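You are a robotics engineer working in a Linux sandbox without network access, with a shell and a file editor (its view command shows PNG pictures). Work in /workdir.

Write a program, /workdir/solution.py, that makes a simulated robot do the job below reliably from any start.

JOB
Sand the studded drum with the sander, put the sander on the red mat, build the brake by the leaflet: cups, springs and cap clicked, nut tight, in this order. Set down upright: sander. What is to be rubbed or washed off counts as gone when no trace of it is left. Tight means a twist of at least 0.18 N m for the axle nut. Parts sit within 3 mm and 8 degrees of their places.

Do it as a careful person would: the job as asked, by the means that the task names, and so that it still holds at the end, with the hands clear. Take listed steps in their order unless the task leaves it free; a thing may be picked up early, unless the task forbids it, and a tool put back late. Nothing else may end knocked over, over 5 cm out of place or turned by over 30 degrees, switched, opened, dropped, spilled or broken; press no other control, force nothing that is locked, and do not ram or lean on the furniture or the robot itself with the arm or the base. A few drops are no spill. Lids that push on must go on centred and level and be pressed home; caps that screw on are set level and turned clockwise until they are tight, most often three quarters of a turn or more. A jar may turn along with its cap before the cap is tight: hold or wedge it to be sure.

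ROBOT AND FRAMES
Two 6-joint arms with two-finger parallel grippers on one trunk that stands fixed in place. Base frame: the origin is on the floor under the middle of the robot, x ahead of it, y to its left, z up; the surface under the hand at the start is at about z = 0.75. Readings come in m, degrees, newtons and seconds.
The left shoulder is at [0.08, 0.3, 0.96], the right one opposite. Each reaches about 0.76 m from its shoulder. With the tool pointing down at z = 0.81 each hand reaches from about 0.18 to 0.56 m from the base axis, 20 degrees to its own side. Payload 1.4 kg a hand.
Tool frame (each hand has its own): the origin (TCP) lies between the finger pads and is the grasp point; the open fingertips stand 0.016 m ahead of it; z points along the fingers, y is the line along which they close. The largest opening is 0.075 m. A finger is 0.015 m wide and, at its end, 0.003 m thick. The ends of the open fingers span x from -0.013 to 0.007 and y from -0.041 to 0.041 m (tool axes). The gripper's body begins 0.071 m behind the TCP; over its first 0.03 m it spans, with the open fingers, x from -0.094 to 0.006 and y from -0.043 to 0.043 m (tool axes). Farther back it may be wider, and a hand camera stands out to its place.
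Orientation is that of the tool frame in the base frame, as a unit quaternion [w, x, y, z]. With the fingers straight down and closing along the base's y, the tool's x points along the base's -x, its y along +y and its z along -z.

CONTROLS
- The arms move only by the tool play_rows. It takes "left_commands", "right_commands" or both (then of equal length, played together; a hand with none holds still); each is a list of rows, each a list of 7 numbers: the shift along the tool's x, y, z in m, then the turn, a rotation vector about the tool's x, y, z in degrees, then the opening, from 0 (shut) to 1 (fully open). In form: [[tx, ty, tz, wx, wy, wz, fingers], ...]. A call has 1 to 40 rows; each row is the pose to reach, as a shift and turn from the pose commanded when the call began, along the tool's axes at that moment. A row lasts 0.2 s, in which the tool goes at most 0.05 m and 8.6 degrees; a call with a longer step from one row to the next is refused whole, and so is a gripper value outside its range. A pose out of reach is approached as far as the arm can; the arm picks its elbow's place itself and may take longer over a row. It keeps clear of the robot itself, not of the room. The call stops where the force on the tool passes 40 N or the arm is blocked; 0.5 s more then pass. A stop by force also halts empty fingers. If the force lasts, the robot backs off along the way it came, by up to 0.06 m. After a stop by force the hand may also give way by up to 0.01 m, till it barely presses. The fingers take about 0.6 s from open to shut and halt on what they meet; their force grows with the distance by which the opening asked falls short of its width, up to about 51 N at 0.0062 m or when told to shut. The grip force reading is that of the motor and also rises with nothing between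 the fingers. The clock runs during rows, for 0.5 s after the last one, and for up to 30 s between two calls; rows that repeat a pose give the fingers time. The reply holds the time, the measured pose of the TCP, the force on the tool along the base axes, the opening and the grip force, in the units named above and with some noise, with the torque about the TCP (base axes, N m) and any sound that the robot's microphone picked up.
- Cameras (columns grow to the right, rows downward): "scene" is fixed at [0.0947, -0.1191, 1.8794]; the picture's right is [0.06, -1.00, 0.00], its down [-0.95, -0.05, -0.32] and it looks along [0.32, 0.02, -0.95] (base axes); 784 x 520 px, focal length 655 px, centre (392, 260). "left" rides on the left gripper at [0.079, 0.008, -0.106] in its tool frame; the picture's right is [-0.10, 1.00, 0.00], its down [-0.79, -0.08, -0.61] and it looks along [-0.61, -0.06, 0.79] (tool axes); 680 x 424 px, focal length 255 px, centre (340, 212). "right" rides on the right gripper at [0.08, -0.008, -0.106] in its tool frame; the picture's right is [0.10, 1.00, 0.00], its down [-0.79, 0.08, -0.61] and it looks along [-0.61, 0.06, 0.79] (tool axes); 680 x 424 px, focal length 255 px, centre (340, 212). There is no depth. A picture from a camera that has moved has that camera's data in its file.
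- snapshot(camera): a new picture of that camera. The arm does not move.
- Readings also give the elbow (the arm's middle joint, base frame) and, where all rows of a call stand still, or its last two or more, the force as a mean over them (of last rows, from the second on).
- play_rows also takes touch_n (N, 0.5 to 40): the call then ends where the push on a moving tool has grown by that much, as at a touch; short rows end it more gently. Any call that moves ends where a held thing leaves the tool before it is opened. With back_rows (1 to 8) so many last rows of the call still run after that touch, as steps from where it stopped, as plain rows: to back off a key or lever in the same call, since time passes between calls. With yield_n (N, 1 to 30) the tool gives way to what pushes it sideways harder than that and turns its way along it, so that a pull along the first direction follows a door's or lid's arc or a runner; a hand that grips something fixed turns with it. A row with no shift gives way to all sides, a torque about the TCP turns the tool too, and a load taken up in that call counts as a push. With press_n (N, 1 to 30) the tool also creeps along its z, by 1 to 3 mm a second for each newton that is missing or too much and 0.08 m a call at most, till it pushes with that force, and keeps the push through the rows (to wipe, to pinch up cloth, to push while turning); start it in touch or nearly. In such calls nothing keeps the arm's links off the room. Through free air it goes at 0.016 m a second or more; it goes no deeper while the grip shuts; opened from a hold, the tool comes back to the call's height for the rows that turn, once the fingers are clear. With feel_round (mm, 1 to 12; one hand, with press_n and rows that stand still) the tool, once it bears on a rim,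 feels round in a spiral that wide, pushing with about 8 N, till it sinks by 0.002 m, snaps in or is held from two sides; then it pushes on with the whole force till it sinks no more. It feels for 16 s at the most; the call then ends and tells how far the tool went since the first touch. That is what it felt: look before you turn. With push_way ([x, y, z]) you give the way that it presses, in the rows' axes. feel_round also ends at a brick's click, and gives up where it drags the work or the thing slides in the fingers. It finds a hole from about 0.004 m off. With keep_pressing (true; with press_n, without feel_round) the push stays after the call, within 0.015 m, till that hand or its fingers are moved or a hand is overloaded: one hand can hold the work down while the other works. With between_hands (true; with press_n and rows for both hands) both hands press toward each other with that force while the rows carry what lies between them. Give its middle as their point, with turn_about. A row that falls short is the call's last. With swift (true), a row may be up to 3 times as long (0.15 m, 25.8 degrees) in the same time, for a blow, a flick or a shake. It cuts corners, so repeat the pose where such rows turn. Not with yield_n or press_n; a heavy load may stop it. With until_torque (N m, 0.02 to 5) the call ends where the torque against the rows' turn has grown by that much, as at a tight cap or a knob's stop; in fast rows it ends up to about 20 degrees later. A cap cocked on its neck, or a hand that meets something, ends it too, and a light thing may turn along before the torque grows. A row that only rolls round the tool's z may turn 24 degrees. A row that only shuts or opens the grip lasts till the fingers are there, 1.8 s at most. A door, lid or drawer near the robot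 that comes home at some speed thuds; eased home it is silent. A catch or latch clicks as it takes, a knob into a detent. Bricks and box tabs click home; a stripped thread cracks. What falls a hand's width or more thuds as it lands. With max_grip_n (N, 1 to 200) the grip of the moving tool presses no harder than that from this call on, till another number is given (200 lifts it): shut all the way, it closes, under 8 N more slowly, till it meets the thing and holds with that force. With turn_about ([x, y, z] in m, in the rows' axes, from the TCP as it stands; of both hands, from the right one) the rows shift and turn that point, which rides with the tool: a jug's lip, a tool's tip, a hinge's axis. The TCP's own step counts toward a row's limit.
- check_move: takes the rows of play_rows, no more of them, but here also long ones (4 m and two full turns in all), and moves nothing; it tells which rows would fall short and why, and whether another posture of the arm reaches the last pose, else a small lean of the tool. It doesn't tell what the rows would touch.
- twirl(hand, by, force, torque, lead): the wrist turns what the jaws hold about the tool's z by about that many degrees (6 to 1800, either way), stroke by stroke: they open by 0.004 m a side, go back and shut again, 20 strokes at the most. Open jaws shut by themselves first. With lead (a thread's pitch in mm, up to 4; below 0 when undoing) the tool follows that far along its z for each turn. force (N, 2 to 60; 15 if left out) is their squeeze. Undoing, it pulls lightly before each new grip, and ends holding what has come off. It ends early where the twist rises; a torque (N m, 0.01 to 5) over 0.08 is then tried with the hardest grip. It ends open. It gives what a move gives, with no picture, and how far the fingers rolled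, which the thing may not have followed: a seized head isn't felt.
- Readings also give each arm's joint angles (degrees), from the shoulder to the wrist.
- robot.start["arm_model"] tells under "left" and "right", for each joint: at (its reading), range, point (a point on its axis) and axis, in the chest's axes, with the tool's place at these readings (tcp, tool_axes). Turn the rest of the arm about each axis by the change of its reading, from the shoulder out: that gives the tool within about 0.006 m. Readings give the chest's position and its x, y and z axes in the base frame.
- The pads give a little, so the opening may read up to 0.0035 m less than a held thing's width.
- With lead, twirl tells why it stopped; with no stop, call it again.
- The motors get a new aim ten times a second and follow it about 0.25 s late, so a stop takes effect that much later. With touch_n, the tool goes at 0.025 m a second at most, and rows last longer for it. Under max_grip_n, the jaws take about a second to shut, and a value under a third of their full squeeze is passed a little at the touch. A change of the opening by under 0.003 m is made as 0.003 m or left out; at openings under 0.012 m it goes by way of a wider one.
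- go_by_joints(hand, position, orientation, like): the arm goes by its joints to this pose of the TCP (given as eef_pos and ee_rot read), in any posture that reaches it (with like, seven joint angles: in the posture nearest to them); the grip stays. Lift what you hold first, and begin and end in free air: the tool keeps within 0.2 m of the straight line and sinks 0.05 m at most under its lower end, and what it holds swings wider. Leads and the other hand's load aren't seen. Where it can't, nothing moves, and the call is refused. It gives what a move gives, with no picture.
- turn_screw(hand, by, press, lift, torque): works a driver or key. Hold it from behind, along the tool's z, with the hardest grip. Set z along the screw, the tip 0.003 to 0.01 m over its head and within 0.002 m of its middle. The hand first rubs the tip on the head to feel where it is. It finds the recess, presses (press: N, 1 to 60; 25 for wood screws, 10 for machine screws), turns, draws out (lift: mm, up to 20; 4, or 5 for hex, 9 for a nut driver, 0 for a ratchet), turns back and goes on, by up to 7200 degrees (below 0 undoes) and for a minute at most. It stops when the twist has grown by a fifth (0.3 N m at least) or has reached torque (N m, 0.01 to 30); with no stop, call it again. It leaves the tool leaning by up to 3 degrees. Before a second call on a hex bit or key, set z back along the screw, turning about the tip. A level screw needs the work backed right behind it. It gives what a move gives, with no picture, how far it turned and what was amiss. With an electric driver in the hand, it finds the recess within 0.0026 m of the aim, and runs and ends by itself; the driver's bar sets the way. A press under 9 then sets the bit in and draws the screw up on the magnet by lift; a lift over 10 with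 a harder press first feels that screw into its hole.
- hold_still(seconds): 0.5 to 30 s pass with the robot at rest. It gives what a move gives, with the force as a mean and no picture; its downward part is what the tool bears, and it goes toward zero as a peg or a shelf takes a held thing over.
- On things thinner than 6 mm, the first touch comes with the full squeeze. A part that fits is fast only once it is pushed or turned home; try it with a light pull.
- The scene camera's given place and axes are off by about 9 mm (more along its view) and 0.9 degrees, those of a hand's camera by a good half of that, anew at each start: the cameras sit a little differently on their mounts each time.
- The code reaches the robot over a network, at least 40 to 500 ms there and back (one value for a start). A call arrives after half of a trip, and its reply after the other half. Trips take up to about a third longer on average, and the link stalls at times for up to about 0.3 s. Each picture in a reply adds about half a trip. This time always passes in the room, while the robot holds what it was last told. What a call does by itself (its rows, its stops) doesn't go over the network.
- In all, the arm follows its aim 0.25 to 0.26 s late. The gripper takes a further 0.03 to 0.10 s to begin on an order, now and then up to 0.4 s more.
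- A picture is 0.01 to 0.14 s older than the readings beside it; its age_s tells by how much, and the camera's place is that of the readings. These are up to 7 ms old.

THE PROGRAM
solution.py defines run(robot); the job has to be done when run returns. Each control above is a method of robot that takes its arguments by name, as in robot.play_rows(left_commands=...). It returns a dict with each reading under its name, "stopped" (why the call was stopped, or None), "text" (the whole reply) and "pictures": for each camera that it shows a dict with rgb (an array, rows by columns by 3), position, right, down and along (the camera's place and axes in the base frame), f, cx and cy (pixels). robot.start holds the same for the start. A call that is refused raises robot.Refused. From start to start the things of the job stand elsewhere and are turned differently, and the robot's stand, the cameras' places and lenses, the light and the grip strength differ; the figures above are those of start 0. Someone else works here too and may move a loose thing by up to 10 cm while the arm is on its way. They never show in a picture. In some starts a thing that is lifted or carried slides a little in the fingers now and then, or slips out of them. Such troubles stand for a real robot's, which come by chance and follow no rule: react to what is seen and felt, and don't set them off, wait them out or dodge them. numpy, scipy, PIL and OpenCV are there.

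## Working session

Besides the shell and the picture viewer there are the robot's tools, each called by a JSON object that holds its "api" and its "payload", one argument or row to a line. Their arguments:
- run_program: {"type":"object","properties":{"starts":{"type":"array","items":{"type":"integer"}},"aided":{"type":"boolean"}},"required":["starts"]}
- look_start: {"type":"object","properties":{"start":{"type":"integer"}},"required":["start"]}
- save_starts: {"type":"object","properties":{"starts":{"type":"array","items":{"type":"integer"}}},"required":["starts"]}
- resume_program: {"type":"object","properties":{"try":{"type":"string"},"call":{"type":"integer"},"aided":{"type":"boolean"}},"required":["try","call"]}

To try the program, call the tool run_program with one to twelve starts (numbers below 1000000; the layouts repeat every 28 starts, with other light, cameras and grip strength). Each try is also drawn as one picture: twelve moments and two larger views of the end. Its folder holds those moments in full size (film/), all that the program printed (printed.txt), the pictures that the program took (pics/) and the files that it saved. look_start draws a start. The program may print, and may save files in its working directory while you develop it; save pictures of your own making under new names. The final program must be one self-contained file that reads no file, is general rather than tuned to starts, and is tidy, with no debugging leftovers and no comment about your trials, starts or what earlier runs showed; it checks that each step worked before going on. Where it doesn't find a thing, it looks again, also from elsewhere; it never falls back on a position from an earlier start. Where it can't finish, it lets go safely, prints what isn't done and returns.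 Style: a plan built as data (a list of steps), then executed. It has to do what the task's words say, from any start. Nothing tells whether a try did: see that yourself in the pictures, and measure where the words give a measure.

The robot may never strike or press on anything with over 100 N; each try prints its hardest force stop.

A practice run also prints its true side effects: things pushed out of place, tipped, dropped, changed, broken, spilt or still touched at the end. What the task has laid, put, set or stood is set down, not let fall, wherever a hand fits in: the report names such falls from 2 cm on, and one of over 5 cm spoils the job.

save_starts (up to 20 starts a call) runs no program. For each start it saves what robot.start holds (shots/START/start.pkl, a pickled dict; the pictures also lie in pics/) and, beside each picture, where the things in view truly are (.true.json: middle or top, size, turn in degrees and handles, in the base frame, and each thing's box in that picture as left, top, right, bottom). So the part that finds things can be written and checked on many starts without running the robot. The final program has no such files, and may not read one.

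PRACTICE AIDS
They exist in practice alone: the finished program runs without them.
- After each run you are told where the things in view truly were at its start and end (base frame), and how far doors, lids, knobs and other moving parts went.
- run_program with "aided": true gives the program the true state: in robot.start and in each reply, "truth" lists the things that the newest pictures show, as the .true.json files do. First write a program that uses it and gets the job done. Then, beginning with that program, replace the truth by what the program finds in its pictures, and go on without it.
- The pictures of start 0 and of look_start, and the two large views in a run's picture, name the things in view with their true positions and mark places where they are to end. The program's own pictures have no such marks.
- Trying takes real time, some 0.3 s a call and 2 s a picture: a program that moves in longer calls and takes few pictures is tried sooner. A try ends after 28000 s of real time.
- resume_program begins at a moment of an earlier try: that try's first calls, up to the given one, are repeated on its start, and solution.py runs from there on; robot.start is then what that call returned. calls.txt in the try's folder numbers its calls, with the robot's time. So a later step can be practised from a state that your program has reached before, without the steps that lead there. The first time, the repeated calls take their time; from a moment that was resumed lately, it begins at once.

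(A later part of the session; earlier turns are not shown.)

{"api": "run_program", "payload": {
  "starts": [200,201,202,203,204,205,206,207,208,209,210,211],
  "aided": false
}}

```text
start 200: the program ran to its end; ended at 2001 s after 1179 calls; force stops 0; side effects: none; picture: runs/094_start200/film.png
truly, at the start (base frame, m): sander middle [0.358, -0.043, 0.768], turned -68.0 degrees; studded drum middle [0.544, -0.273, 0.798], turned 36.0 degrees; red mat top [0.41, -0.22, 0.755], turned -90.0 degrees; wheel cylinder middle [0.39, 0.324, 0.763], turned 3.0 degrees; relined shoe middle [0.528, 0.503, 0.764], turned 96.0 degrees; wheel bearing middle [0.36, 0.486, 0.756], turned 12.0 degrees; relined shoe middle [0.498, 0.281, 0.764], turned 2.0 degrees; wheel bearing middle [0.36, 0.151, 0.756], turned 179.0 degrees; spacer tube middle [0.589, -0.022, 0.772], turned -118.0 degrees; axle washer middle [0.415, 0.085, 0.763], turned -90.0 degrees; hold-down cup middle [0.454, 0.414, 0.756], turned -64.0 degrees; hold-down cup middle [0.363, 0.398, 0.756], turned 105.0 degrees; return spring middle [0.651, 0.357, 0.754], turned -7.0 degrees; return spring middle [0.68, 0.239, 0.754], turned 98.0 degrees; axle nut middle [0.419, 0.01, 0.756], turned -68.0 degrees; dust cap middle [0.769, 0.375, 0.765], turned 109.0 degrees
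truly, at the end (base frame, m): sander middle [0.404, -0.221, 0.773], turned -76.0 degrees; studded drum middle [0.595, 0.12, 0.841], turned 36.0 degrees; red mat top [0.41, -0.22, 0.755], turned -90.0 degrees; dust cap middle [0.595, 0.12, 0.898], turned 93.0 degrees; cork-lined disc middle [0.505, -0.57, 0.819], turned 0.0 degrees; steel disc middle [0.505, -0.6, 0.818], turned 90.0 degrees; cork-lined disc middle [0.505, -0.54, 0.819], turned 0.0 degrees; steel disc middle [0.505, -0.63, 0.818], turned 90.0 degrees; cork-lined disc middle [0.505, -0.51, 0.819], turned 0.0 degrees; steel disc middle [0.505, -0.66, 0.818], turned 90.0 degrees; cork-lined disc middle [0.505, -0.48, 0.819], turned 0.0 degrees; steel disc middle [0.505, -0.69, 0.818], turned -90.0 degrees; cork-lined disc middle [0.505, -0.45, 0.819], turned 0.0 degrees
click the far spring in: the spring was out of reach and has been drawn nearer
click the cap on: the cap was out of reach and has been drawn nearer
The job is done.

start 201: the program ran to its end; ended at 2132 s after 1181 calls; force stops 1, the hardest at 40 N; side effects: none; picture: runs/094_start201/film.png
truly, at the start (base frame, m): sander middle [0.331, -0.212, 0.768], turned -19.0 degrees; studded drum middle [0.573, -0.327, 0.798], turned -104.0 degrees; red mat top [0.36, -0.32, 0.755], turned -90.0 degrees; wheel cylinder middle [0.497, 0.185, 0.763], turned 38.0 degrees; relined shoe middle [0.434, 0.408, 0.764], turned 83.0 degrees; wheel bearing middle [0.406, 0.076, 0.756], turned 166.0 degrees; relined shoe middle [0.468, 0.292, 0.764], turned -115.0 degrees; wheel bearing middle [0.404, 0.175, 0.756], turned -71.0 degrees; spacer tube middle [0.308, 0.246, 0.772], turned 95.0 degrees; axle washer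 middle [0.365, -0.015, 0.763], turned -90.0 degrees; hold-down cup middle [0.297, 0.437, 0.756], turned -68.0 degrees; hold-down cup middle [0.368, 0.334, 0.756], turned -149.0 degrees; return spring middle [0.585, 0.22, 0.762], turned -90.0 degrees; return spring middle [0.648, 0.183, 0.754], turned 56.0 degrees; axle nut middle [0.391, -0.14, 0.756], turned -106.0 degrees; dust cap middle [0.711, 0.34, 0.765], turned 123.0 degrees
truly, at the end (base frame, m): sander middle [0.358, -0.319, 0.773], turned -91.0 degrees; studded drum middle [0.545, 0.02, 0.841], turned -147.0 degrees; red mat top [0.36, -0.32, 0.755], turned -90.0 degrees; dust cap middle [0.545, 0.02, 0.898], turned 91.0 degrees; cork-lined disc middle [0.455, -0.58, 0.819], turned 0.0 degrees; cork-lined disc middle [0.455, -0.55, 0.819], turned 0.0 degrees; cork-lined disc middle [0.455, -0.61, 0.819], turned 0.0 degrees; cork-lined disc middle [0.455, -0.64, 0.819], turned 0.0 degrees; cork-lined disc middle [0.455, -0.67, 0.819], turned 0.0 degrees; steel disc middle [0.455, -0.7, 0.818], turned 90.0 degrees; steel disc middle [0.455, -0.73, 0.818], turned 90.0 degrees; steel disc middle [0.455, -0.76, 0.818], turned 90.0 degrees; steel disc middle [0.455, -0.79, 0.818], turned -90.0 degrees
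click the near spring in: the spring is not where it should be
The job is done.

start 202: the program ran to its end; ended at 1984 s after 1120 calls; force stops 1, the hardest at 40 N; side effects: none; picture: runs/094_start202/film.png
truly, at the start (base frame, m): sander middle [0.333, -0.004, 0.768], turned 89.0 degrees; studded drum middle [0.525, -0.188, 0.798], turned 90.0 degrees; red mat top [0.31, -0.22, 0.755], turned -90.0 degrees; wheel cylinder middle [0.454, -0.064, 0.763], turned -2.0 degrees; relined shoe middle [0.428, 0.486, 0.764], turned 91.0 degrees; wheel bearing middle [0.314, 0.484, 0.756], turned -94.0 degrees; relined shoe middle [0.429, 0.392, 0.764], turned -92.0 degrees; wheel bearing middle [0.361, 0.151, 0.756], turned 123.0 degrees; spacer tube middle [0.297, 0.225, 0.772], turned 79.0 degrees; axle washer middle [0.315, 0.085, 0.763], turned -90.0 degrees; hold-down cup middle [0.321, 0.427, 0.756], turned -10.0 degrees; hold-down cup middle [0.418, 0.312, 0.756], turned -56.0 degrees; return spring middle [0.491, 0.283, 0.754], turned 58.0 degrees; return spring middle [0.595, 0.32, 0.762], turned -90.0 degrees; axle nut middle [0.488, 0.001, 0.756], turned -101.0 degrees; dust cap middle [0.564, 0.453, 0.765], turned -28.0 degrees
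truly, at the end (base frame, m): sander middle [0.309, -0.217, 0.773], turned 29.0 degrees; studded drum middle [0.495, 0.12, 0.841], turned 53.0 degrees; red mat top [0.31, -0.22, 0.755], turned -90.0 degrees; dust cap middle [0.495, 0.12, 0.898], turned -71.0 degrees; cork-lined disc middle [0.405, -0.57, 0.819], turned 0.0 degrees; steel disc middle [0.405, -0.6, 0.818], turned 90.0 degrees; cork-lined disc middle [0.405, -0.54, 0.819], turned 0.0 degrees; steel disc middle [0.405, -0.63, 0.818], turned 90.0 degrees; cork-lined disc middle [0.405, -0.51, 0.819], turned 0.0 degrees; steel disc middle [0.405, -0.66, 0.818], turned 90.0 degrees; cork-lined disc middle [0.405, -0.48, 0.819], turned 0.0 degrees; steel disc middle [0.405, -0.69, 0.818], turned -90.0 degrees; cork-lined disc middle [0.405, -0.45, 0.819], turned 0.0 degrees
click the near spring in: the spring is not where it should be
click the near spring in: the spring is not where it should be
The job is done.

start 203: the program ran to its end; ended at 1289 s after 500 calls; force stops 1, the hardest at 40 N; side effects: br spring0 on the floor; picture: runs/094_start203/film.png
truly, at the start (base frame, m): sander middle [0.37, -0.052, 0.768], turned -5.0 degrees; studded drum middle [0.547, -0.283, 0.798], turned -92.0 degrees; red mat top [0.36, -0.27, 0.755], turned -90.0 degrees; wheel cylinder middle [0.516, 0.245, 0.763], turned 56.0 degrees; relined shoe middle [0.45, 0.443, 0.764], turned 104.0 degrees; wheel bearing middle [0.601, 0.178, 0.756], turned 94.0 degrees; relined shoe middle [0.415, 0.173, 0.764], turned 165.0 degrees; wheel bearing middle [0.323, 0.175, 0.756], turned 84.0 degrees; spacer tube middle [0.652, -0.104, 0.772], turned 76.0 degrees; axle washer middle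 [0.365, 0.035, 0.763], turned -90.0 degrees; hold-down cup middle [0.354, 0.423, 0.756], turned -5.0 degrees; hold-down cup middle [0.321, 0.264, 0.756], turned 78.0 degrees; return spring middle [0.585, 0.27, 0.762], turned -90.0 degrees; return spring middle [0.645, 0.27, 0.762], turned -90.0 degrees; axle nut middle [0.525, -0.121, 0.756], turned 42.0 degrees; dust cap middle [0.713, 0.447, 0.765], turned 67.0 degrees
truly, at the end (base frame, m): 
click the far spring in: the spring is not where it should be
click the far spring in: the spring is not where it should be
click the far spring in: the spring was out of reach and has been drawn nearer
click the far spring in: the spring is nowhere to be seen
Not done: click the far spring in; click the near spring in; slide the inner bearing down the spindle; slide the spacer down the spindle; lower the drum over the shoes; press the outer bearing into the hub; lay the washer on; set the nut on the spindle; tighten the nut; click the cap on

start 204: the program ran to its end; ended at 2087 s after 1084 calls; force stops 1, the hardest at 40 N; side effects: none; picture: runs/094_start204/film.png
truly, at the start (base frame, m): sander middle [0.327, -0.13, 0.768], turned -166.0 degrees; studded drum middle [0.518, -0.31, 0.798], turned 7.0 degrees; red mat top [0.31, -0.32, 0.755], turned -90.0 degrees; wheel cylinder middle [0.772, 0.255, 0.763], turned -157.0 degrees; relined shoe middle [0.452, 0.379, 0.764], turned 111.0 degrees; wheel bearing middle [0.279, 0.096, 0.756], turned -62.0 degrees; relined shoe middle [0.432, 0.153, 0.764], turned -82.0 degrees; wheel bearing middle [0.363, 0.069, 0.756], turned 17.0 degrees; spacer tube middle [0.34, -0.209, 0.772], turned 151.0 degrees; axle washer middle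 [0.315, -0.015, 0.763], turned -90.0 degrees; hold-down cup middle [0.331, 0.441, 0.756], turned 160.0 degrees; hold-down cup middle [0.432, 0.237, 0.756], turned 101.0 degrees; return spring middle [0.614, 0.287, 0.754], turned 171.0 degrees; axle nut middle [0.395, -0.142, 0.756], turned -48.0 degrees; dust cap middle [0.706, 0.373, 0.765], turned 19.0 degrees; cork-lined disc middle [0.405, -0.55, 0.819], turned 0.0 degrees
truly, at the end (base frame, m): sander middle [0.308, -0.319, 0.773], turned 15.0 degrees; studded drum middle [0.495, 0.02, 0.841], turned -41.0 degrees; red mat top [0.31, -0.32, 0.755], turned -90.0 degrees; dust cap middle [0.495, 0.02, 0.898], turned -14.0 degrees; cork-lined disc middle [0.405, -0.58, 0.819], turned 0.0 degrees; cork-lined disc middle [0.405, -0.61, 0.819], turned 0.0 degrees; cork-lined disc middle [0.405, -0.55, 0.819], turned 0.0 degrees; cork-lined disc middle [0.405, -0.64, 0.819], turned 0.0 degrees; cork-lined disc middle [0.405, -0.67, 0.819], turned 0.0 degrees; steel disc middle [0.405, -0.7, 0.818], turned 90.0 degrees; steel disc middle [0.405, -0.73, 0.818], turned 90.0 degrees; steel disc middle [0.405, -0.76, 0.818], turned 90.0 degrees; steel disc middle [0.405, -0.79, 0.818], turned -90.0 degrees
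The job is done.

start 205: the program ran to its end; ended at 1923 s after 1151 calls; force stops 2, the hardest at 40 N; side effects: none; picture: runs/094_start205/film.png
truly, at the start (base frame, m): sander middle [0.325, -0.17, 0.768], turned -1.0 degrees; studded drum middle [0.511, -0.27, 0.798], turned -90.0 degrees; red mat top [0.31, -0.32, 0.755], turned -90.0 degrees; wheel cylinder middle [0.757, 0.262, 0.763], turned 131.0 degrees; relined shoe middle [0.438, 0.381, 0.764], turned 91.0 degrees; wheel bearing middle [0.464, 0.267, 0.756], turned 11.0 degrees; relined shoe middle [0.364, 0.144, 0.764], turned -84.0 degrees; wheel bearing middle [0.338, 0.287, 0.756], turned 98.0 degrees; spacer tube middle [0.28, 0.307, 0.772], turned -141.0 degrees; axle washer middle [0.315, -0.015, 0.763], turned -90.0 degrees; hold-down cup middle [0.335, 0.417, 0.756], turned -149.0 degrees; hold-down cup middle [0.353, 0.217, 0.756], turned 95.0 degrees; return spring middle [0.549, 0.322, 0.754], turned 123.0 degrees; axle nut middle [0.366, -0.085, 0.756], turned 124.0 degrees; dust cap middle [0.64, 0.38, 0.765], turned 82.0 degrees; cork-lined disc middle [0.405, -0.55, 0.819], turned 0.0 degrees
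truly, at the end (base frame, m): sander middle [0.306, -0.318, 0.773], turned -165.0 degrees; studded drum middle [0.495, 0.02, 0.841], turned -139.0 degrees; red mat top [0.31, -0.32, 0.755], turned -90.0 degrees; dust cap middle [0.495, 0.02, 0.898], turned 38.0 degrees; cork-lined disc middle [0.405, -0.58, 0.819], turned 0.0 degrees; cork-lined disc middle [0.405, -0.61, 0.819], turned 0.0 degrees; cork-lined disc middle [0.405, -0.55, 0.819], turned 0.0 degrees; cork-lined disc middle [0.405, -0.64, 0.819], turned 0.0 degrees; cork-lined disc middle [0.405, -0.67, 0.819], turned 0.0 degrees; steel disc middle [0.405, -0.7, 0.818], turned 90.0 degrees; steel disc middle [0.405, -0.73, 0.818], turned 90.0 degrees; steel disc middle [0.405, -0.76, 0.818], turned 90.0 degrees; steel disc middle [0.405, -0.79, 0.818], turned -90.0 degrees
sand the drum: the drum is not where it should be
The job is done.

start 206: the program ran to its end; ended at 2424 s after 1345 calls; force stops 0; side effects: none; picture: runs/094_start206/film.png
truly, at the start (base frame, m): sander middle [0.375, -0.229, 0.768], turned -90.0 degrees; studded drum middle [0.531, -0.201, 0.798], turned 92.0 degrees; red mat top [0.31, -0.27, 0.755], turned -90.0 degrees; wheel cylinder middle [0.637, 0.17, 0.763], turned -38.0 degrees; relined shoe middle [0.46, 0.442, 0.764], turned 104.0 degrees; wheel bearing middle [0.288, 0.468, 0.756], turned -126.0 degrees; relined shoe middle [0.332, 0.164, 0.764], turned 49.0 degrees; wheel bearing middle [0.287, -0.043, 0.756], turned 63.0 degrees; spacer tube middle [0.368, 0.263, 0.772], turned -107.0 degrees; hold-down cup middle [0.379, 0.309, 0.756], turned 110.0 degrees; hold-down cup middle [0.296, 0.309, 0.756], turned -95.0 degrees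; return spring middle [0.484, 0.254, 0.754], turned 122.0 degrees; return spring middle [0.601, 0.361, 0.754], turned 169.0 degrees; axle nut middle [0.38, -0.063, 0.756], turned 116.0 degrees; dust cap middle [0.769, 0.292, 0.765], turned -95.0 degrees; cork-lined disc middle [0.405, -0.5, 0.819], turned 0.0 degrees
truly, at the end (base frame, m): sander middle [0.307, -0.272, 0.773], turned -61.0 degrees; studded drum middle [0.495, 0.07, 0.841], turned 38.0 degrees; red mat top [0.31, -0.27, 0.755], turned -90.0 degrees; wheel bearing middle [0.495, 0.07, 0.883], turned 142.0 degrees; axle washer middle [0.496, 0.07, 0.89], turned -81.0 degrees; axle nut middle [0.495, 0.07, 0.898], turned 74.0 degrees; dust cap middle [0.777, 0.288, 0.765], turned -93.0 degrees; cork-lined disc middle [0.405, -0.59, 0.819], turned 0.0 degrees; cork-lined disc middle [0.405, -0.56, 0.819], turned 0.0 degrees; cork-lined disc middle [0.405, -0.62, 0.819], turned 0.0 degrees; cork-lined disc middle [0.405, -0.53, 0.819], turned 0.0 degrees; steel disc middle [0.405, -0.65, 0.818], turned 90.0 degrees; cork-lined disc middle [0.405, -0.5, 0.819], turned 0.0 degrees; steel disc middle [0.405, -0.68, 0.818], turned 90.0 degrees; steel disc middle [0.405, -0.71, 0.818], turned 90.0 degrees; steel disc middle [0.405, -0.74, 0.818], turned -90.0 degrees
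truly, parts that move: light switch rocker turns from -7 (shut) to 7 (open) degrees: 7 at the start, 7 to 7 on the way, 7 at the end
sand the drum: the drum is not where it should be
lay the right shoe on its pins: the right shoe is not where it should be
lay the right shoe on its pins: the right shoe is not where it should be
click the cap on: the cap was out of reach and has been drawn nearer
click the cap on: the cap was out of reach and has been drawn nearer
click the cap on: the cap is out of reach
click the cap on: the cap is out of reach
click the cap on: the cap is out of reach
click the cap on: the cap is out of reach
click the cap on: the cap is out of reach
click the cap on: the cap is out of reach
click the cap on: the cap is out of reach
click the cap on: the cap is out of reach
click the cap on: the cap is out of reach
click the cap on: the cap is out of reach
click the cap on: the cap is out of reach
click the cap on: the cap is out of reach
Not done: click the cap on

start 207: the program ran to its end; ended at 2053 s after 1213 calls; force stops 0; side effects: none; picture: runs/094_start207/film.png
truly, at the start (base frame, m): sander middle [0.303, -0.164, 0.768], turned 72.0 degrees; studded drum middle [0.463, -0.282, 0.798], turned 15.0 degrees; red mat top [0.31, -0.32, 0.755], turned -90.0 degrees; wheel cylinder middle [0.39, 0.173, 0.763], turned 35.0 degrees; relined shoe middle [0.436, 0.403, 0.764], turned 92.0 degrees; wheel bearing middle [0.298, 0.224, 0.756], turned -130.0 degrees; relined shoe middle [0.422, 0.261, 0.764], turned -89.0 degrees; wheel bearing middle [0.31, 0.131, 0.756], turned -16.0 degrees; spacer tube middle [0.374, -0.06, 0.772], turned 21.0 degrees; axle washer middle [0.315, -0.015, 0.763], turned -90.0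 degrees; hold-down cup middle [0.279, 0.388, 0.756], turned 13.0 degrees; hold-down cup middle [0.368, 0.336, 0.756], turned 126.0 degrees; return spring middle [0.597, 0.32, 0.754], turned -168.0 degrees; return spring middle [0.6, 0.106, 0.754], turned 71.0 degrees; axle nut middle [0.387, -0.115, 0.756], turned -12.0 degrees; dust cap middle [0.689, 0.398, 0.765], turned -70.0 degrees
truly, at the end (base frame, m): sander middle [0.313, -0.322, 0.773], turned 90.0 degrees; studded drum middle [0.495, 0.02, 0.841], turned 29.0 degrees; red mat top [0.31, -0.32, 0.755], turned -90.0 degrees; wheel bearing middle [0.495, 0.02, 0.883], turned -163.0 degrees; axle washer middle [0.495, 0.021, 0.89], turned -126.0 degrees; axle nut middle [0.495, 0.02, 0.898], turned -44.0 degrees; dust cap middle [0.749, 0.457, 0.765], turned -22.0 degrees; cork-lined disc middle [0.405, -0.58, 0.819], turned 0.0 degrees; cork-lined disc middle [0.405, -0.55, 0.819], turned 0.0 degrees; cork-lined disc middle [0.405, -0.61, 0.819], turned 0.0 degrees; cork-lined disc middle [0.405, -0.64, 0.819], turned 0.0 degrees; cork-lined disc middle [0.405, -0.67, 0.819], turned 0.0 degrees; steel disc middle [0.405, -0.7, 0.818], turned 90.0 degrees; steel disc middle [0.405, -0.73, 0.818], turned 90.0 degrees; steel disc middle [0.405, -0.76, 0.818], turned 90.0 degrees; steel disc middle [0.405, -0.79, 0.818], turned -90.0 degrees
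truly, parts that move: light switch rocker turns from -7 (shut) to 7 (open) degrees: 7 at the start, 7 to 7 on the way, 7 at the end
click the far spring in: the spring is not where it should be
click the cap on: the cap is not where it should be
click the cap on: the cap is nowhere to be seen
Not done: click the cap on

start 208: the program ran to its end; ended at 1831 s after 1124 calls; force stops 0; side effects: none; picture: runs/094_start208/film.png
truly, at the start (base frame, m): sander middle [0.342, -0.161, 0.768], turned 21.0 degrees; studded drum middle [0.506, -0.179, 0.798], turned -5.0 degrees; red mat top [0.31, -0.27, 0.755], turned -90.0 degrees; wheel cylinder middle [0.662, 0.298, 0.763], turned -84.0 degrees; relined shoe middle [0.408, 0.42, 0.764], turned 93.0 degrees; wheel bearing middle [0.362, 0.114, 0.756], turned -60.0 degrees; relined shoe middle [0.346, 0.216, 0.764], turned -100.0 degrees; wheel bearing middle [0.462, 0.496, 0.756], turned 99.0 degrees; spacer tube middle [0.303, -0.087, 0.772], turned 164.0 degrees; hold-down cup middle [0.297, 0.428, 0.756], turned -84.0 degrees; hold-down cup middle [0.279, 0.368, 0.756], turned -89.0 degrees; return spring middle [0.495, 0.218, 0.754], turned -54.0 degrees; axle nut middle [0.371, -0.07, 0.756], turned -109.0 degrees; dust cap middle [0.588, 0.382, 0.765], turned -96.0 degrees; cork-lined disc middle [0.405, -0.5, 0.819], turned 0.0 degrees; cork-lined disc middle [0.405, -0.53, 0.819], turned 0.0 degrees
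truly, at the end (base frame, m): sander middle [0.306, -0.27, 0.773], turned -151.0 degrees; studded drum middle [0.495, 0.07, 0.841], turned -50.0 degrees; red mat top [0.31, -0.27, 0.755], turned -90.0 degrees; dust cap middle [0.495, 0.07, 0.898], turned -139.0 degrees; cork-lined disc middle [0.405, -0.59, 0.819], turned 0.0 degrees; cork-lined disc middle [0.405, -0.56, 0.819], turned 0.0 degrees; cork-lined disc middle [0.405, -0.62, 0.819], turned 0.0 degrees; cork-lined disc middle [0.405, -0.53, 0.819], turned 0.0 degrees; steel disc middle [0.405, -0.65, 0.818], turned 90.0 degrees; cork-lined disc middle [0.405, -0.5, 0.819], turned 0.0 degrees; steel disc middle [0.405, -0.68, 0.818], turned 90.0 degrees; steel disc middle [0.405, -0.71, 0.818], turned 90.0 degrees; steel disc middle [0.405, -0.74, 0.818], turned -90.0 degrees
sand the drum: the drum is not where it should be
lay the right shoe on its pins: the right shoe is not where it should be
The job is done.

start 209: the program ran to its end; ended at 1854 s after 1130 calls; force stops 0; side effects: none; picture: runs/094_start209/film.png
truly, at the start (base frame, m): sander middle [0.256, -0.091, 0.768], turned -95.0 degrees; studded drum middle [0.444, -0.17, 0.798], turned -126.0 degrees; red mat top [0.26, -0.22, 0.755], turned -90.0 degrees; wheel cylinder middle [0.216, 0.118, 0.763], turned -95.0 degrees; relined shoe middle [0.367, 0.498, 0.764], turned 70.0 degrees; wheel bearing middle [0.353, 0.383, 0.756], turned -139.0 degrees; relined shoe middle [0.297, 0.229, 0.764], turned -9.0 degrees; wheel bearing middle [0.252, 0.011, 0.756], turned 104.0 degrees; spacer tube middle [0.405, 0.001, 0.772], turned -6.0 degrees; axle washer middle [0.265, 0.085, 0.763], turned -90.0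 degrees; hold-down cup middle [0.268, 0.478, 0.756], turned 1.0 degrees; hold-down cup middle [0.283, 0.359, 0.756], turned -146.0 degrees; return spring middle [0.427, 0.271, 0.754], turned 173.0 degrees; return spring middle [0.581, 0.201, 0.754], turned 72.0 degrees; axle nut middle [0.336, 0.056, 0.756], turned -11.0 degrees; dust cap middle [0.635, 0.478, 0.765], turned 108.0 degrees
truly, at the end (base frame, m): sander middle [0.258, -0.223, 0.773], turned 13.0 degrees; studded drum middle [0.445, 0.12, 0.841], turned -122.0 degrees; red mat top [0.26, -0.22, 0.755], turned -90.0 degrees; dust cap middle [0.445, 0.12, 0.898], turned 67.0 degrees; cork-lined disc middle [0.355, -0.57, 0.819], turned 0.0 degrees; steel disc middle [0.355, -0.6, 0.818], turned 90.0 degrees; cork-lined disc middle [0.355, -0.54, 0.819], turned 0.0 degrees; steel disc middle [0.355, -0.63, 0.818], turned 90.0 degrees; cork-lined disc middle [0.355, -0.51, 0.819], turned 0.0 degrees; steel disc middle [0.355, -0.66, 0.818], turned 90.0 degrees; cork-lined disc middle [0.355, -0.48, 0.819], turned 0.0 degrees; steel disc middle [0.355, -0.69, 0.818], turned -90.0 degrees; cork-lined disc middle [0.355, -0.45, 0.819], turned 0.0 degrees
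The job is done.

start 210: the program ran to its end; ended at 1868 s after 1038 calls; force stops 0; side effects: none; picture: runs/094_start210/film.png
truly, at the start (base frame, m): sander middle [0.456, -0.097, 0.768], turned 5.0 degrees; studded drum middle [0.547, -0.264, 0.798], turned -1.0 degrees; red mat top [0.36, -0.22, 0.755], turned -90.0 degrees; wheel cylinder middle [0.692, 0.442, 0.763], turned 165.0 degrees; relined shoe middle [0.417, 0.466, 0.764], turned 89.0 degrees; wheel bearing middle [0.401, 0.151, 0.756], turned 45.0 degrees; relined shoe middle [0.495, 0.289, 0.764], turned 36.0 degrees; wheel bearing middle [0.371, 0.246, 0.756], turned -60.0 degrees; spacer tube middle [0.523, -0.016, 0.772], turned -170.0 degrees; axle washer middle [0.365, 0.085, 0.763], turned -90.0 degrees; hold-down cup middle [0.408, 0.542, 0.756], turned -49.0 degrees; hold-down cup middle [0.33, 0.371, 0.756], turned 122.0 degrees; return spring middle [0.585, 0.32, 0.762], turned -90.0 degrees; return spring middle [0.645, 0.32, 0.762], turned -90.0 degrees; axle nut middle [0.323, -0.061, 0.756], turned -129.0 degrees; dust cap middle [0.615, 0.424, 0.765], turned 179.0 degrees
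truly, at the end (base frame, m): sander middle [0.353, -0.222, 0.773], turned -77.0 degrees; studded drum middle [0.545, 0.12, 0.841], turned -51.0 degrees; red mat top [0.36, -0.22, 0.755], turned -90.0 degrees; dust cap middle [0.545, 0.12, 0.898], turned 148.0 degrees; cork-lined disc middle [0.455, -0.57, 0.819], turned 0.0 degrees; steel disc middle [0.455, -0.6, 0.818], turned 90.0 degrees; cork-lined disc middle [0.455, -0.54, 0.819], turned 0.0 degrees; steel disc middle [0.455, -0.63, 0.818], turned 90.0 degrees; cork-lined disc middle [0.455, -0.51, 0.819], turned 0.0 degrees; steel disc middle [0.455, -0.66, 0.818], turned 90.0 degrees; cork-lined disc middle [0.455, -0.48, 0.819], turned 0.0 degrees; steel disc middle [0.455, -0.69, 0.818], turned -90.0 degrees; cork-lined disc middle [0.455, -0.45, 0.819], turned 0.0 degrees
The job is done.

start 211: the program ran to its end; ended at 1972 s after 1178 calls; force stops 2, the hardest at 40 N; side effects: none; picture: runs/094_start211/film.png
truly, at the start (base frame, m): sander middle [0.277, -0.119, 0.768], turned -70.0 degrees; studded drum middle [0.502, -0.172, 0.798], turned 12.0 degrees; red mat top [0.31, -0.22, 0.755], turned -90.0 degrees; wheel cylinder middle [0.489, 0.488, 0.763], turned -118.0 degrees; relined shoe middle [0.342, 0.446, 0.764], turned 65.0 degrees; wheel bearing middle [0.676, 0.434, 0.756], turned -89.0 degrees; relined shoe middle [0.426, 0.299, 0.764], turned -143.0 degrees; wheel bearing middle [0.285, 0.176, 0.756], turned -78.0 degrees; spacer tube middle [0.378, 0.02, 0.772], turned 63.0 degrees; axle washer middle [0.315, 0.085, 0.763], turned -90.0 degrees; hold-down cup middle [0.302, 0.541, 0.756], turned -95.0 degrees; hold-down cup middle [0.324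, 0.296, 0.756], turned -42.0 degrees; return spring middle [0.535, 0.32, 0.762], turned -90.0 degrees; return spring middle [0.619, 0.241, 0.754], turned -106.0 degrees; axle nut middle [0.282, -0.046, 0.756], turned -136.0 degrees; dust cap middle [0.598, 0.453, 0.765], turned -74.0 degrees
truly, at the end (base frame, m): studded drum middle [0.495, 0.12, 0.841], turned 48.0 degrees; dust cap middle [0.496, 0.12, 0.898], turned -117.0 degrees; cork-lined disc middle [0.405, -0.57, 0.819], turned 0.0 degrees; steel disc middle [0.405, -0.6, 0.818], turned 90.0 degrees; cork-lined disc middle [0.405, -0.54, 0.819], turned 0.0 degrees; steel disc middle [0.405, -0.63, 0.818], turned 90.0 degrees; cork-lined disc middle [0.405, -0.51, 0.819], turned 0.0 degrees; steel disc middle [0.405, -0.66, 0.818], turned 90.0 degrees; cork-lined disc middle [0.405, -0.48, 0.819], turned 0.0 degrees; steel disc middle [0.405, -0.69, 0.818], turned -90.0 degrees; cork-lined disc middle [0.405, -0.45, 0.819], turned 0.0 degrees
sand the drum: the drum is not where it should be
The job is done.
```

```bash
cd /workdir; cp solution.py tmp/final_094.py; ls runs/094_start203/pics | grep png | tail -60 | tr '\n' ' '; echo; ls runs/094_start207/pics | grep png | tail -40 | tr '\n' ' '; ls runs/094_start203/film
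```

```text
347_right.png 349_right.png 351_right.png 365_right.png 367_right.png 369_right.png 378_right.png 381_left.png 383_left.png 389_left.png 391_left.png 397_left.png 408_left.png 410_left.png 412_left.png 423_left.png 425_left.png 427_scene.png 429_left.png 431_left.png 435_left.png 437_left.png 439_left.png 448_left.png 452_right.png 454_right.png 461_right.png 469_left.png 471_left.png 474_scene.png 476_left.png 478_left.png 493_left.png 495_left.png 497_scene.png 499_left.png 501_left.png 503_scene.png 505_left.png 507_left.png 509_left.png 511_left.png 513_left.png 515_left.png 517_left.png 520_right.png 522_right.png 524_right.png 527_scene.png 529_left.png 531_left.png 533_left.png 535_left.png 537_left.png 539_left.png 541_left.png 543_left.png 546_right.png 548_right.png 550_scene.png 
763_scene.png 778_left.png 779_right.png 780_scene.png 790_left.png 791_right.png 792_scene.png 841_left.png 842_right.png 843_scene.png 856_left.png 857_right.png 860_right.png 862_right.png 868_right.png 870_right.png 873_right.png 878_right.png 890_right.png 894_left.png 896_left.png 911_left.png 913_left.png 915_left.png 928_left.png 931_right.png 933_right.png 940_right.png 942_right.png 946_right.png 951_right.png 955_right.png 959_left.png 961_left.png 971_left.png 973_left.png 976_left.png 982_left.png 990_left.png 992_left.png 00_0s.png
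01_51s.png
02_103s.png
03_152s.png
04_252s.png
05_346s.png
06_560s.png
07_734s.png
08_908s.png
09_1092s.png
10_1164s.png
11_1289s.png
```

View /workdir/runs/094_start203/film.png

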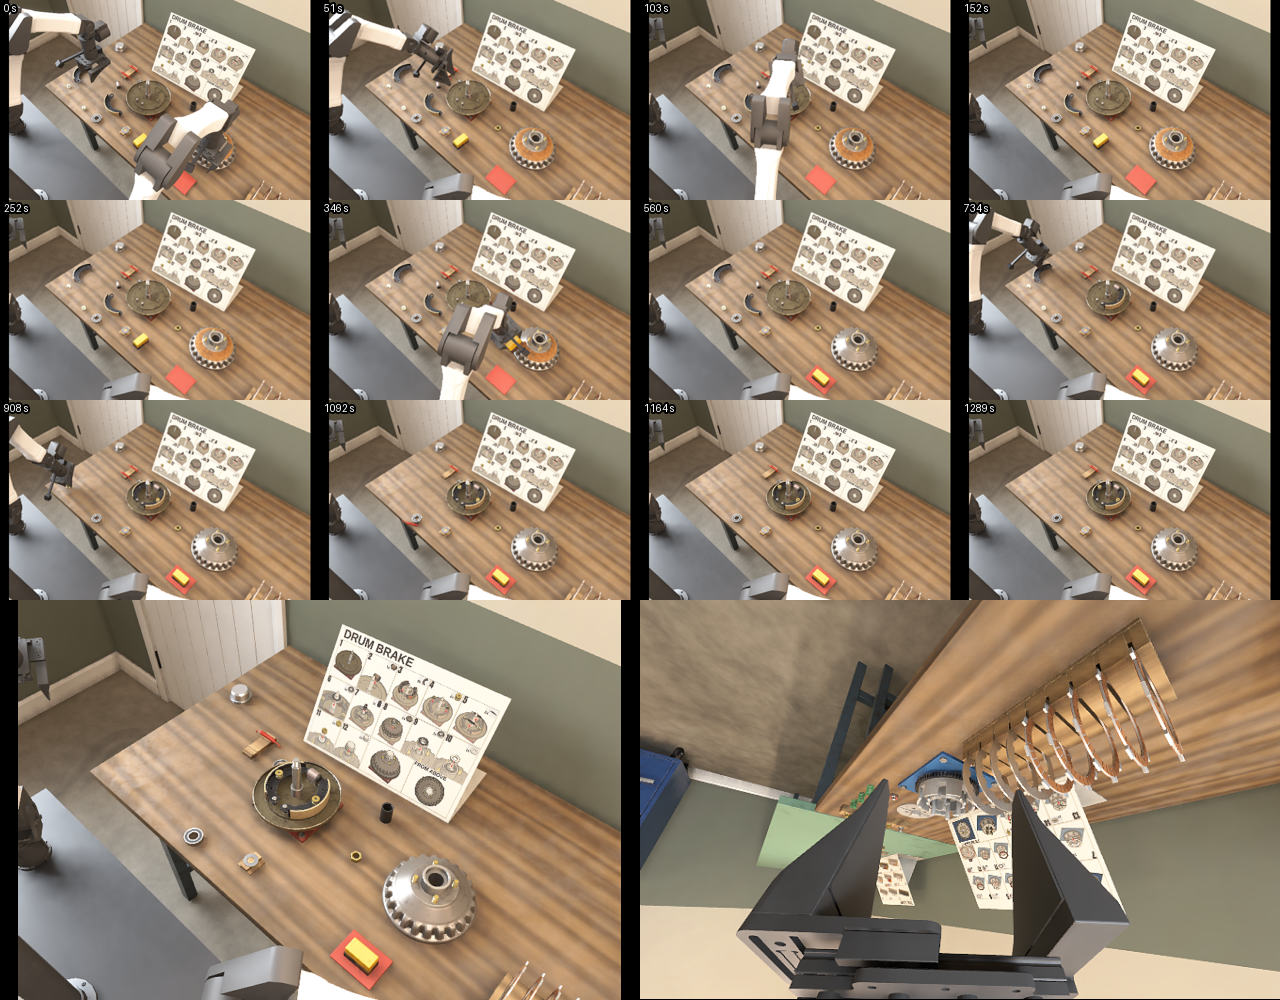

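```bash
cd /workdir; ls; wc -l src/*.py solution.py; cmp solution.py tmp/final_094.py && echo same; ls runs | tail -15
```

```text
pics
runs
shots
solution.py
src
start0
tmp
   129 src/a_base.py
   139 src/b_shape.py
   139 src/c_fit.py
    73 src/d_kin.py
    41 src/dev0.py
    25 src/dev1.py
   146 src/e_belief.py
    68 src/f_parts.py
   321 src/g_hand.py
   170 src/h_room.py
   159 src/i_kinds.py
   187 src/j_cell.py
   151 src/k_route.py
   456 src/l_moves.py
   104 src/m_sand.py
   285 src/n_drum.py
    88 src/o_nut.py
   192 src/p_find.py
   212 src/q_survey.py
   293 src/r_job.py
  3275 solution.py
  6653 total
same
091_start186
092_start173
093_start179
094_start200
094_start201
094_start202
094_start203
094_start204
094_start205
094_start206
094_start207
094_start208
094_start209
094_start210
094_start211
```

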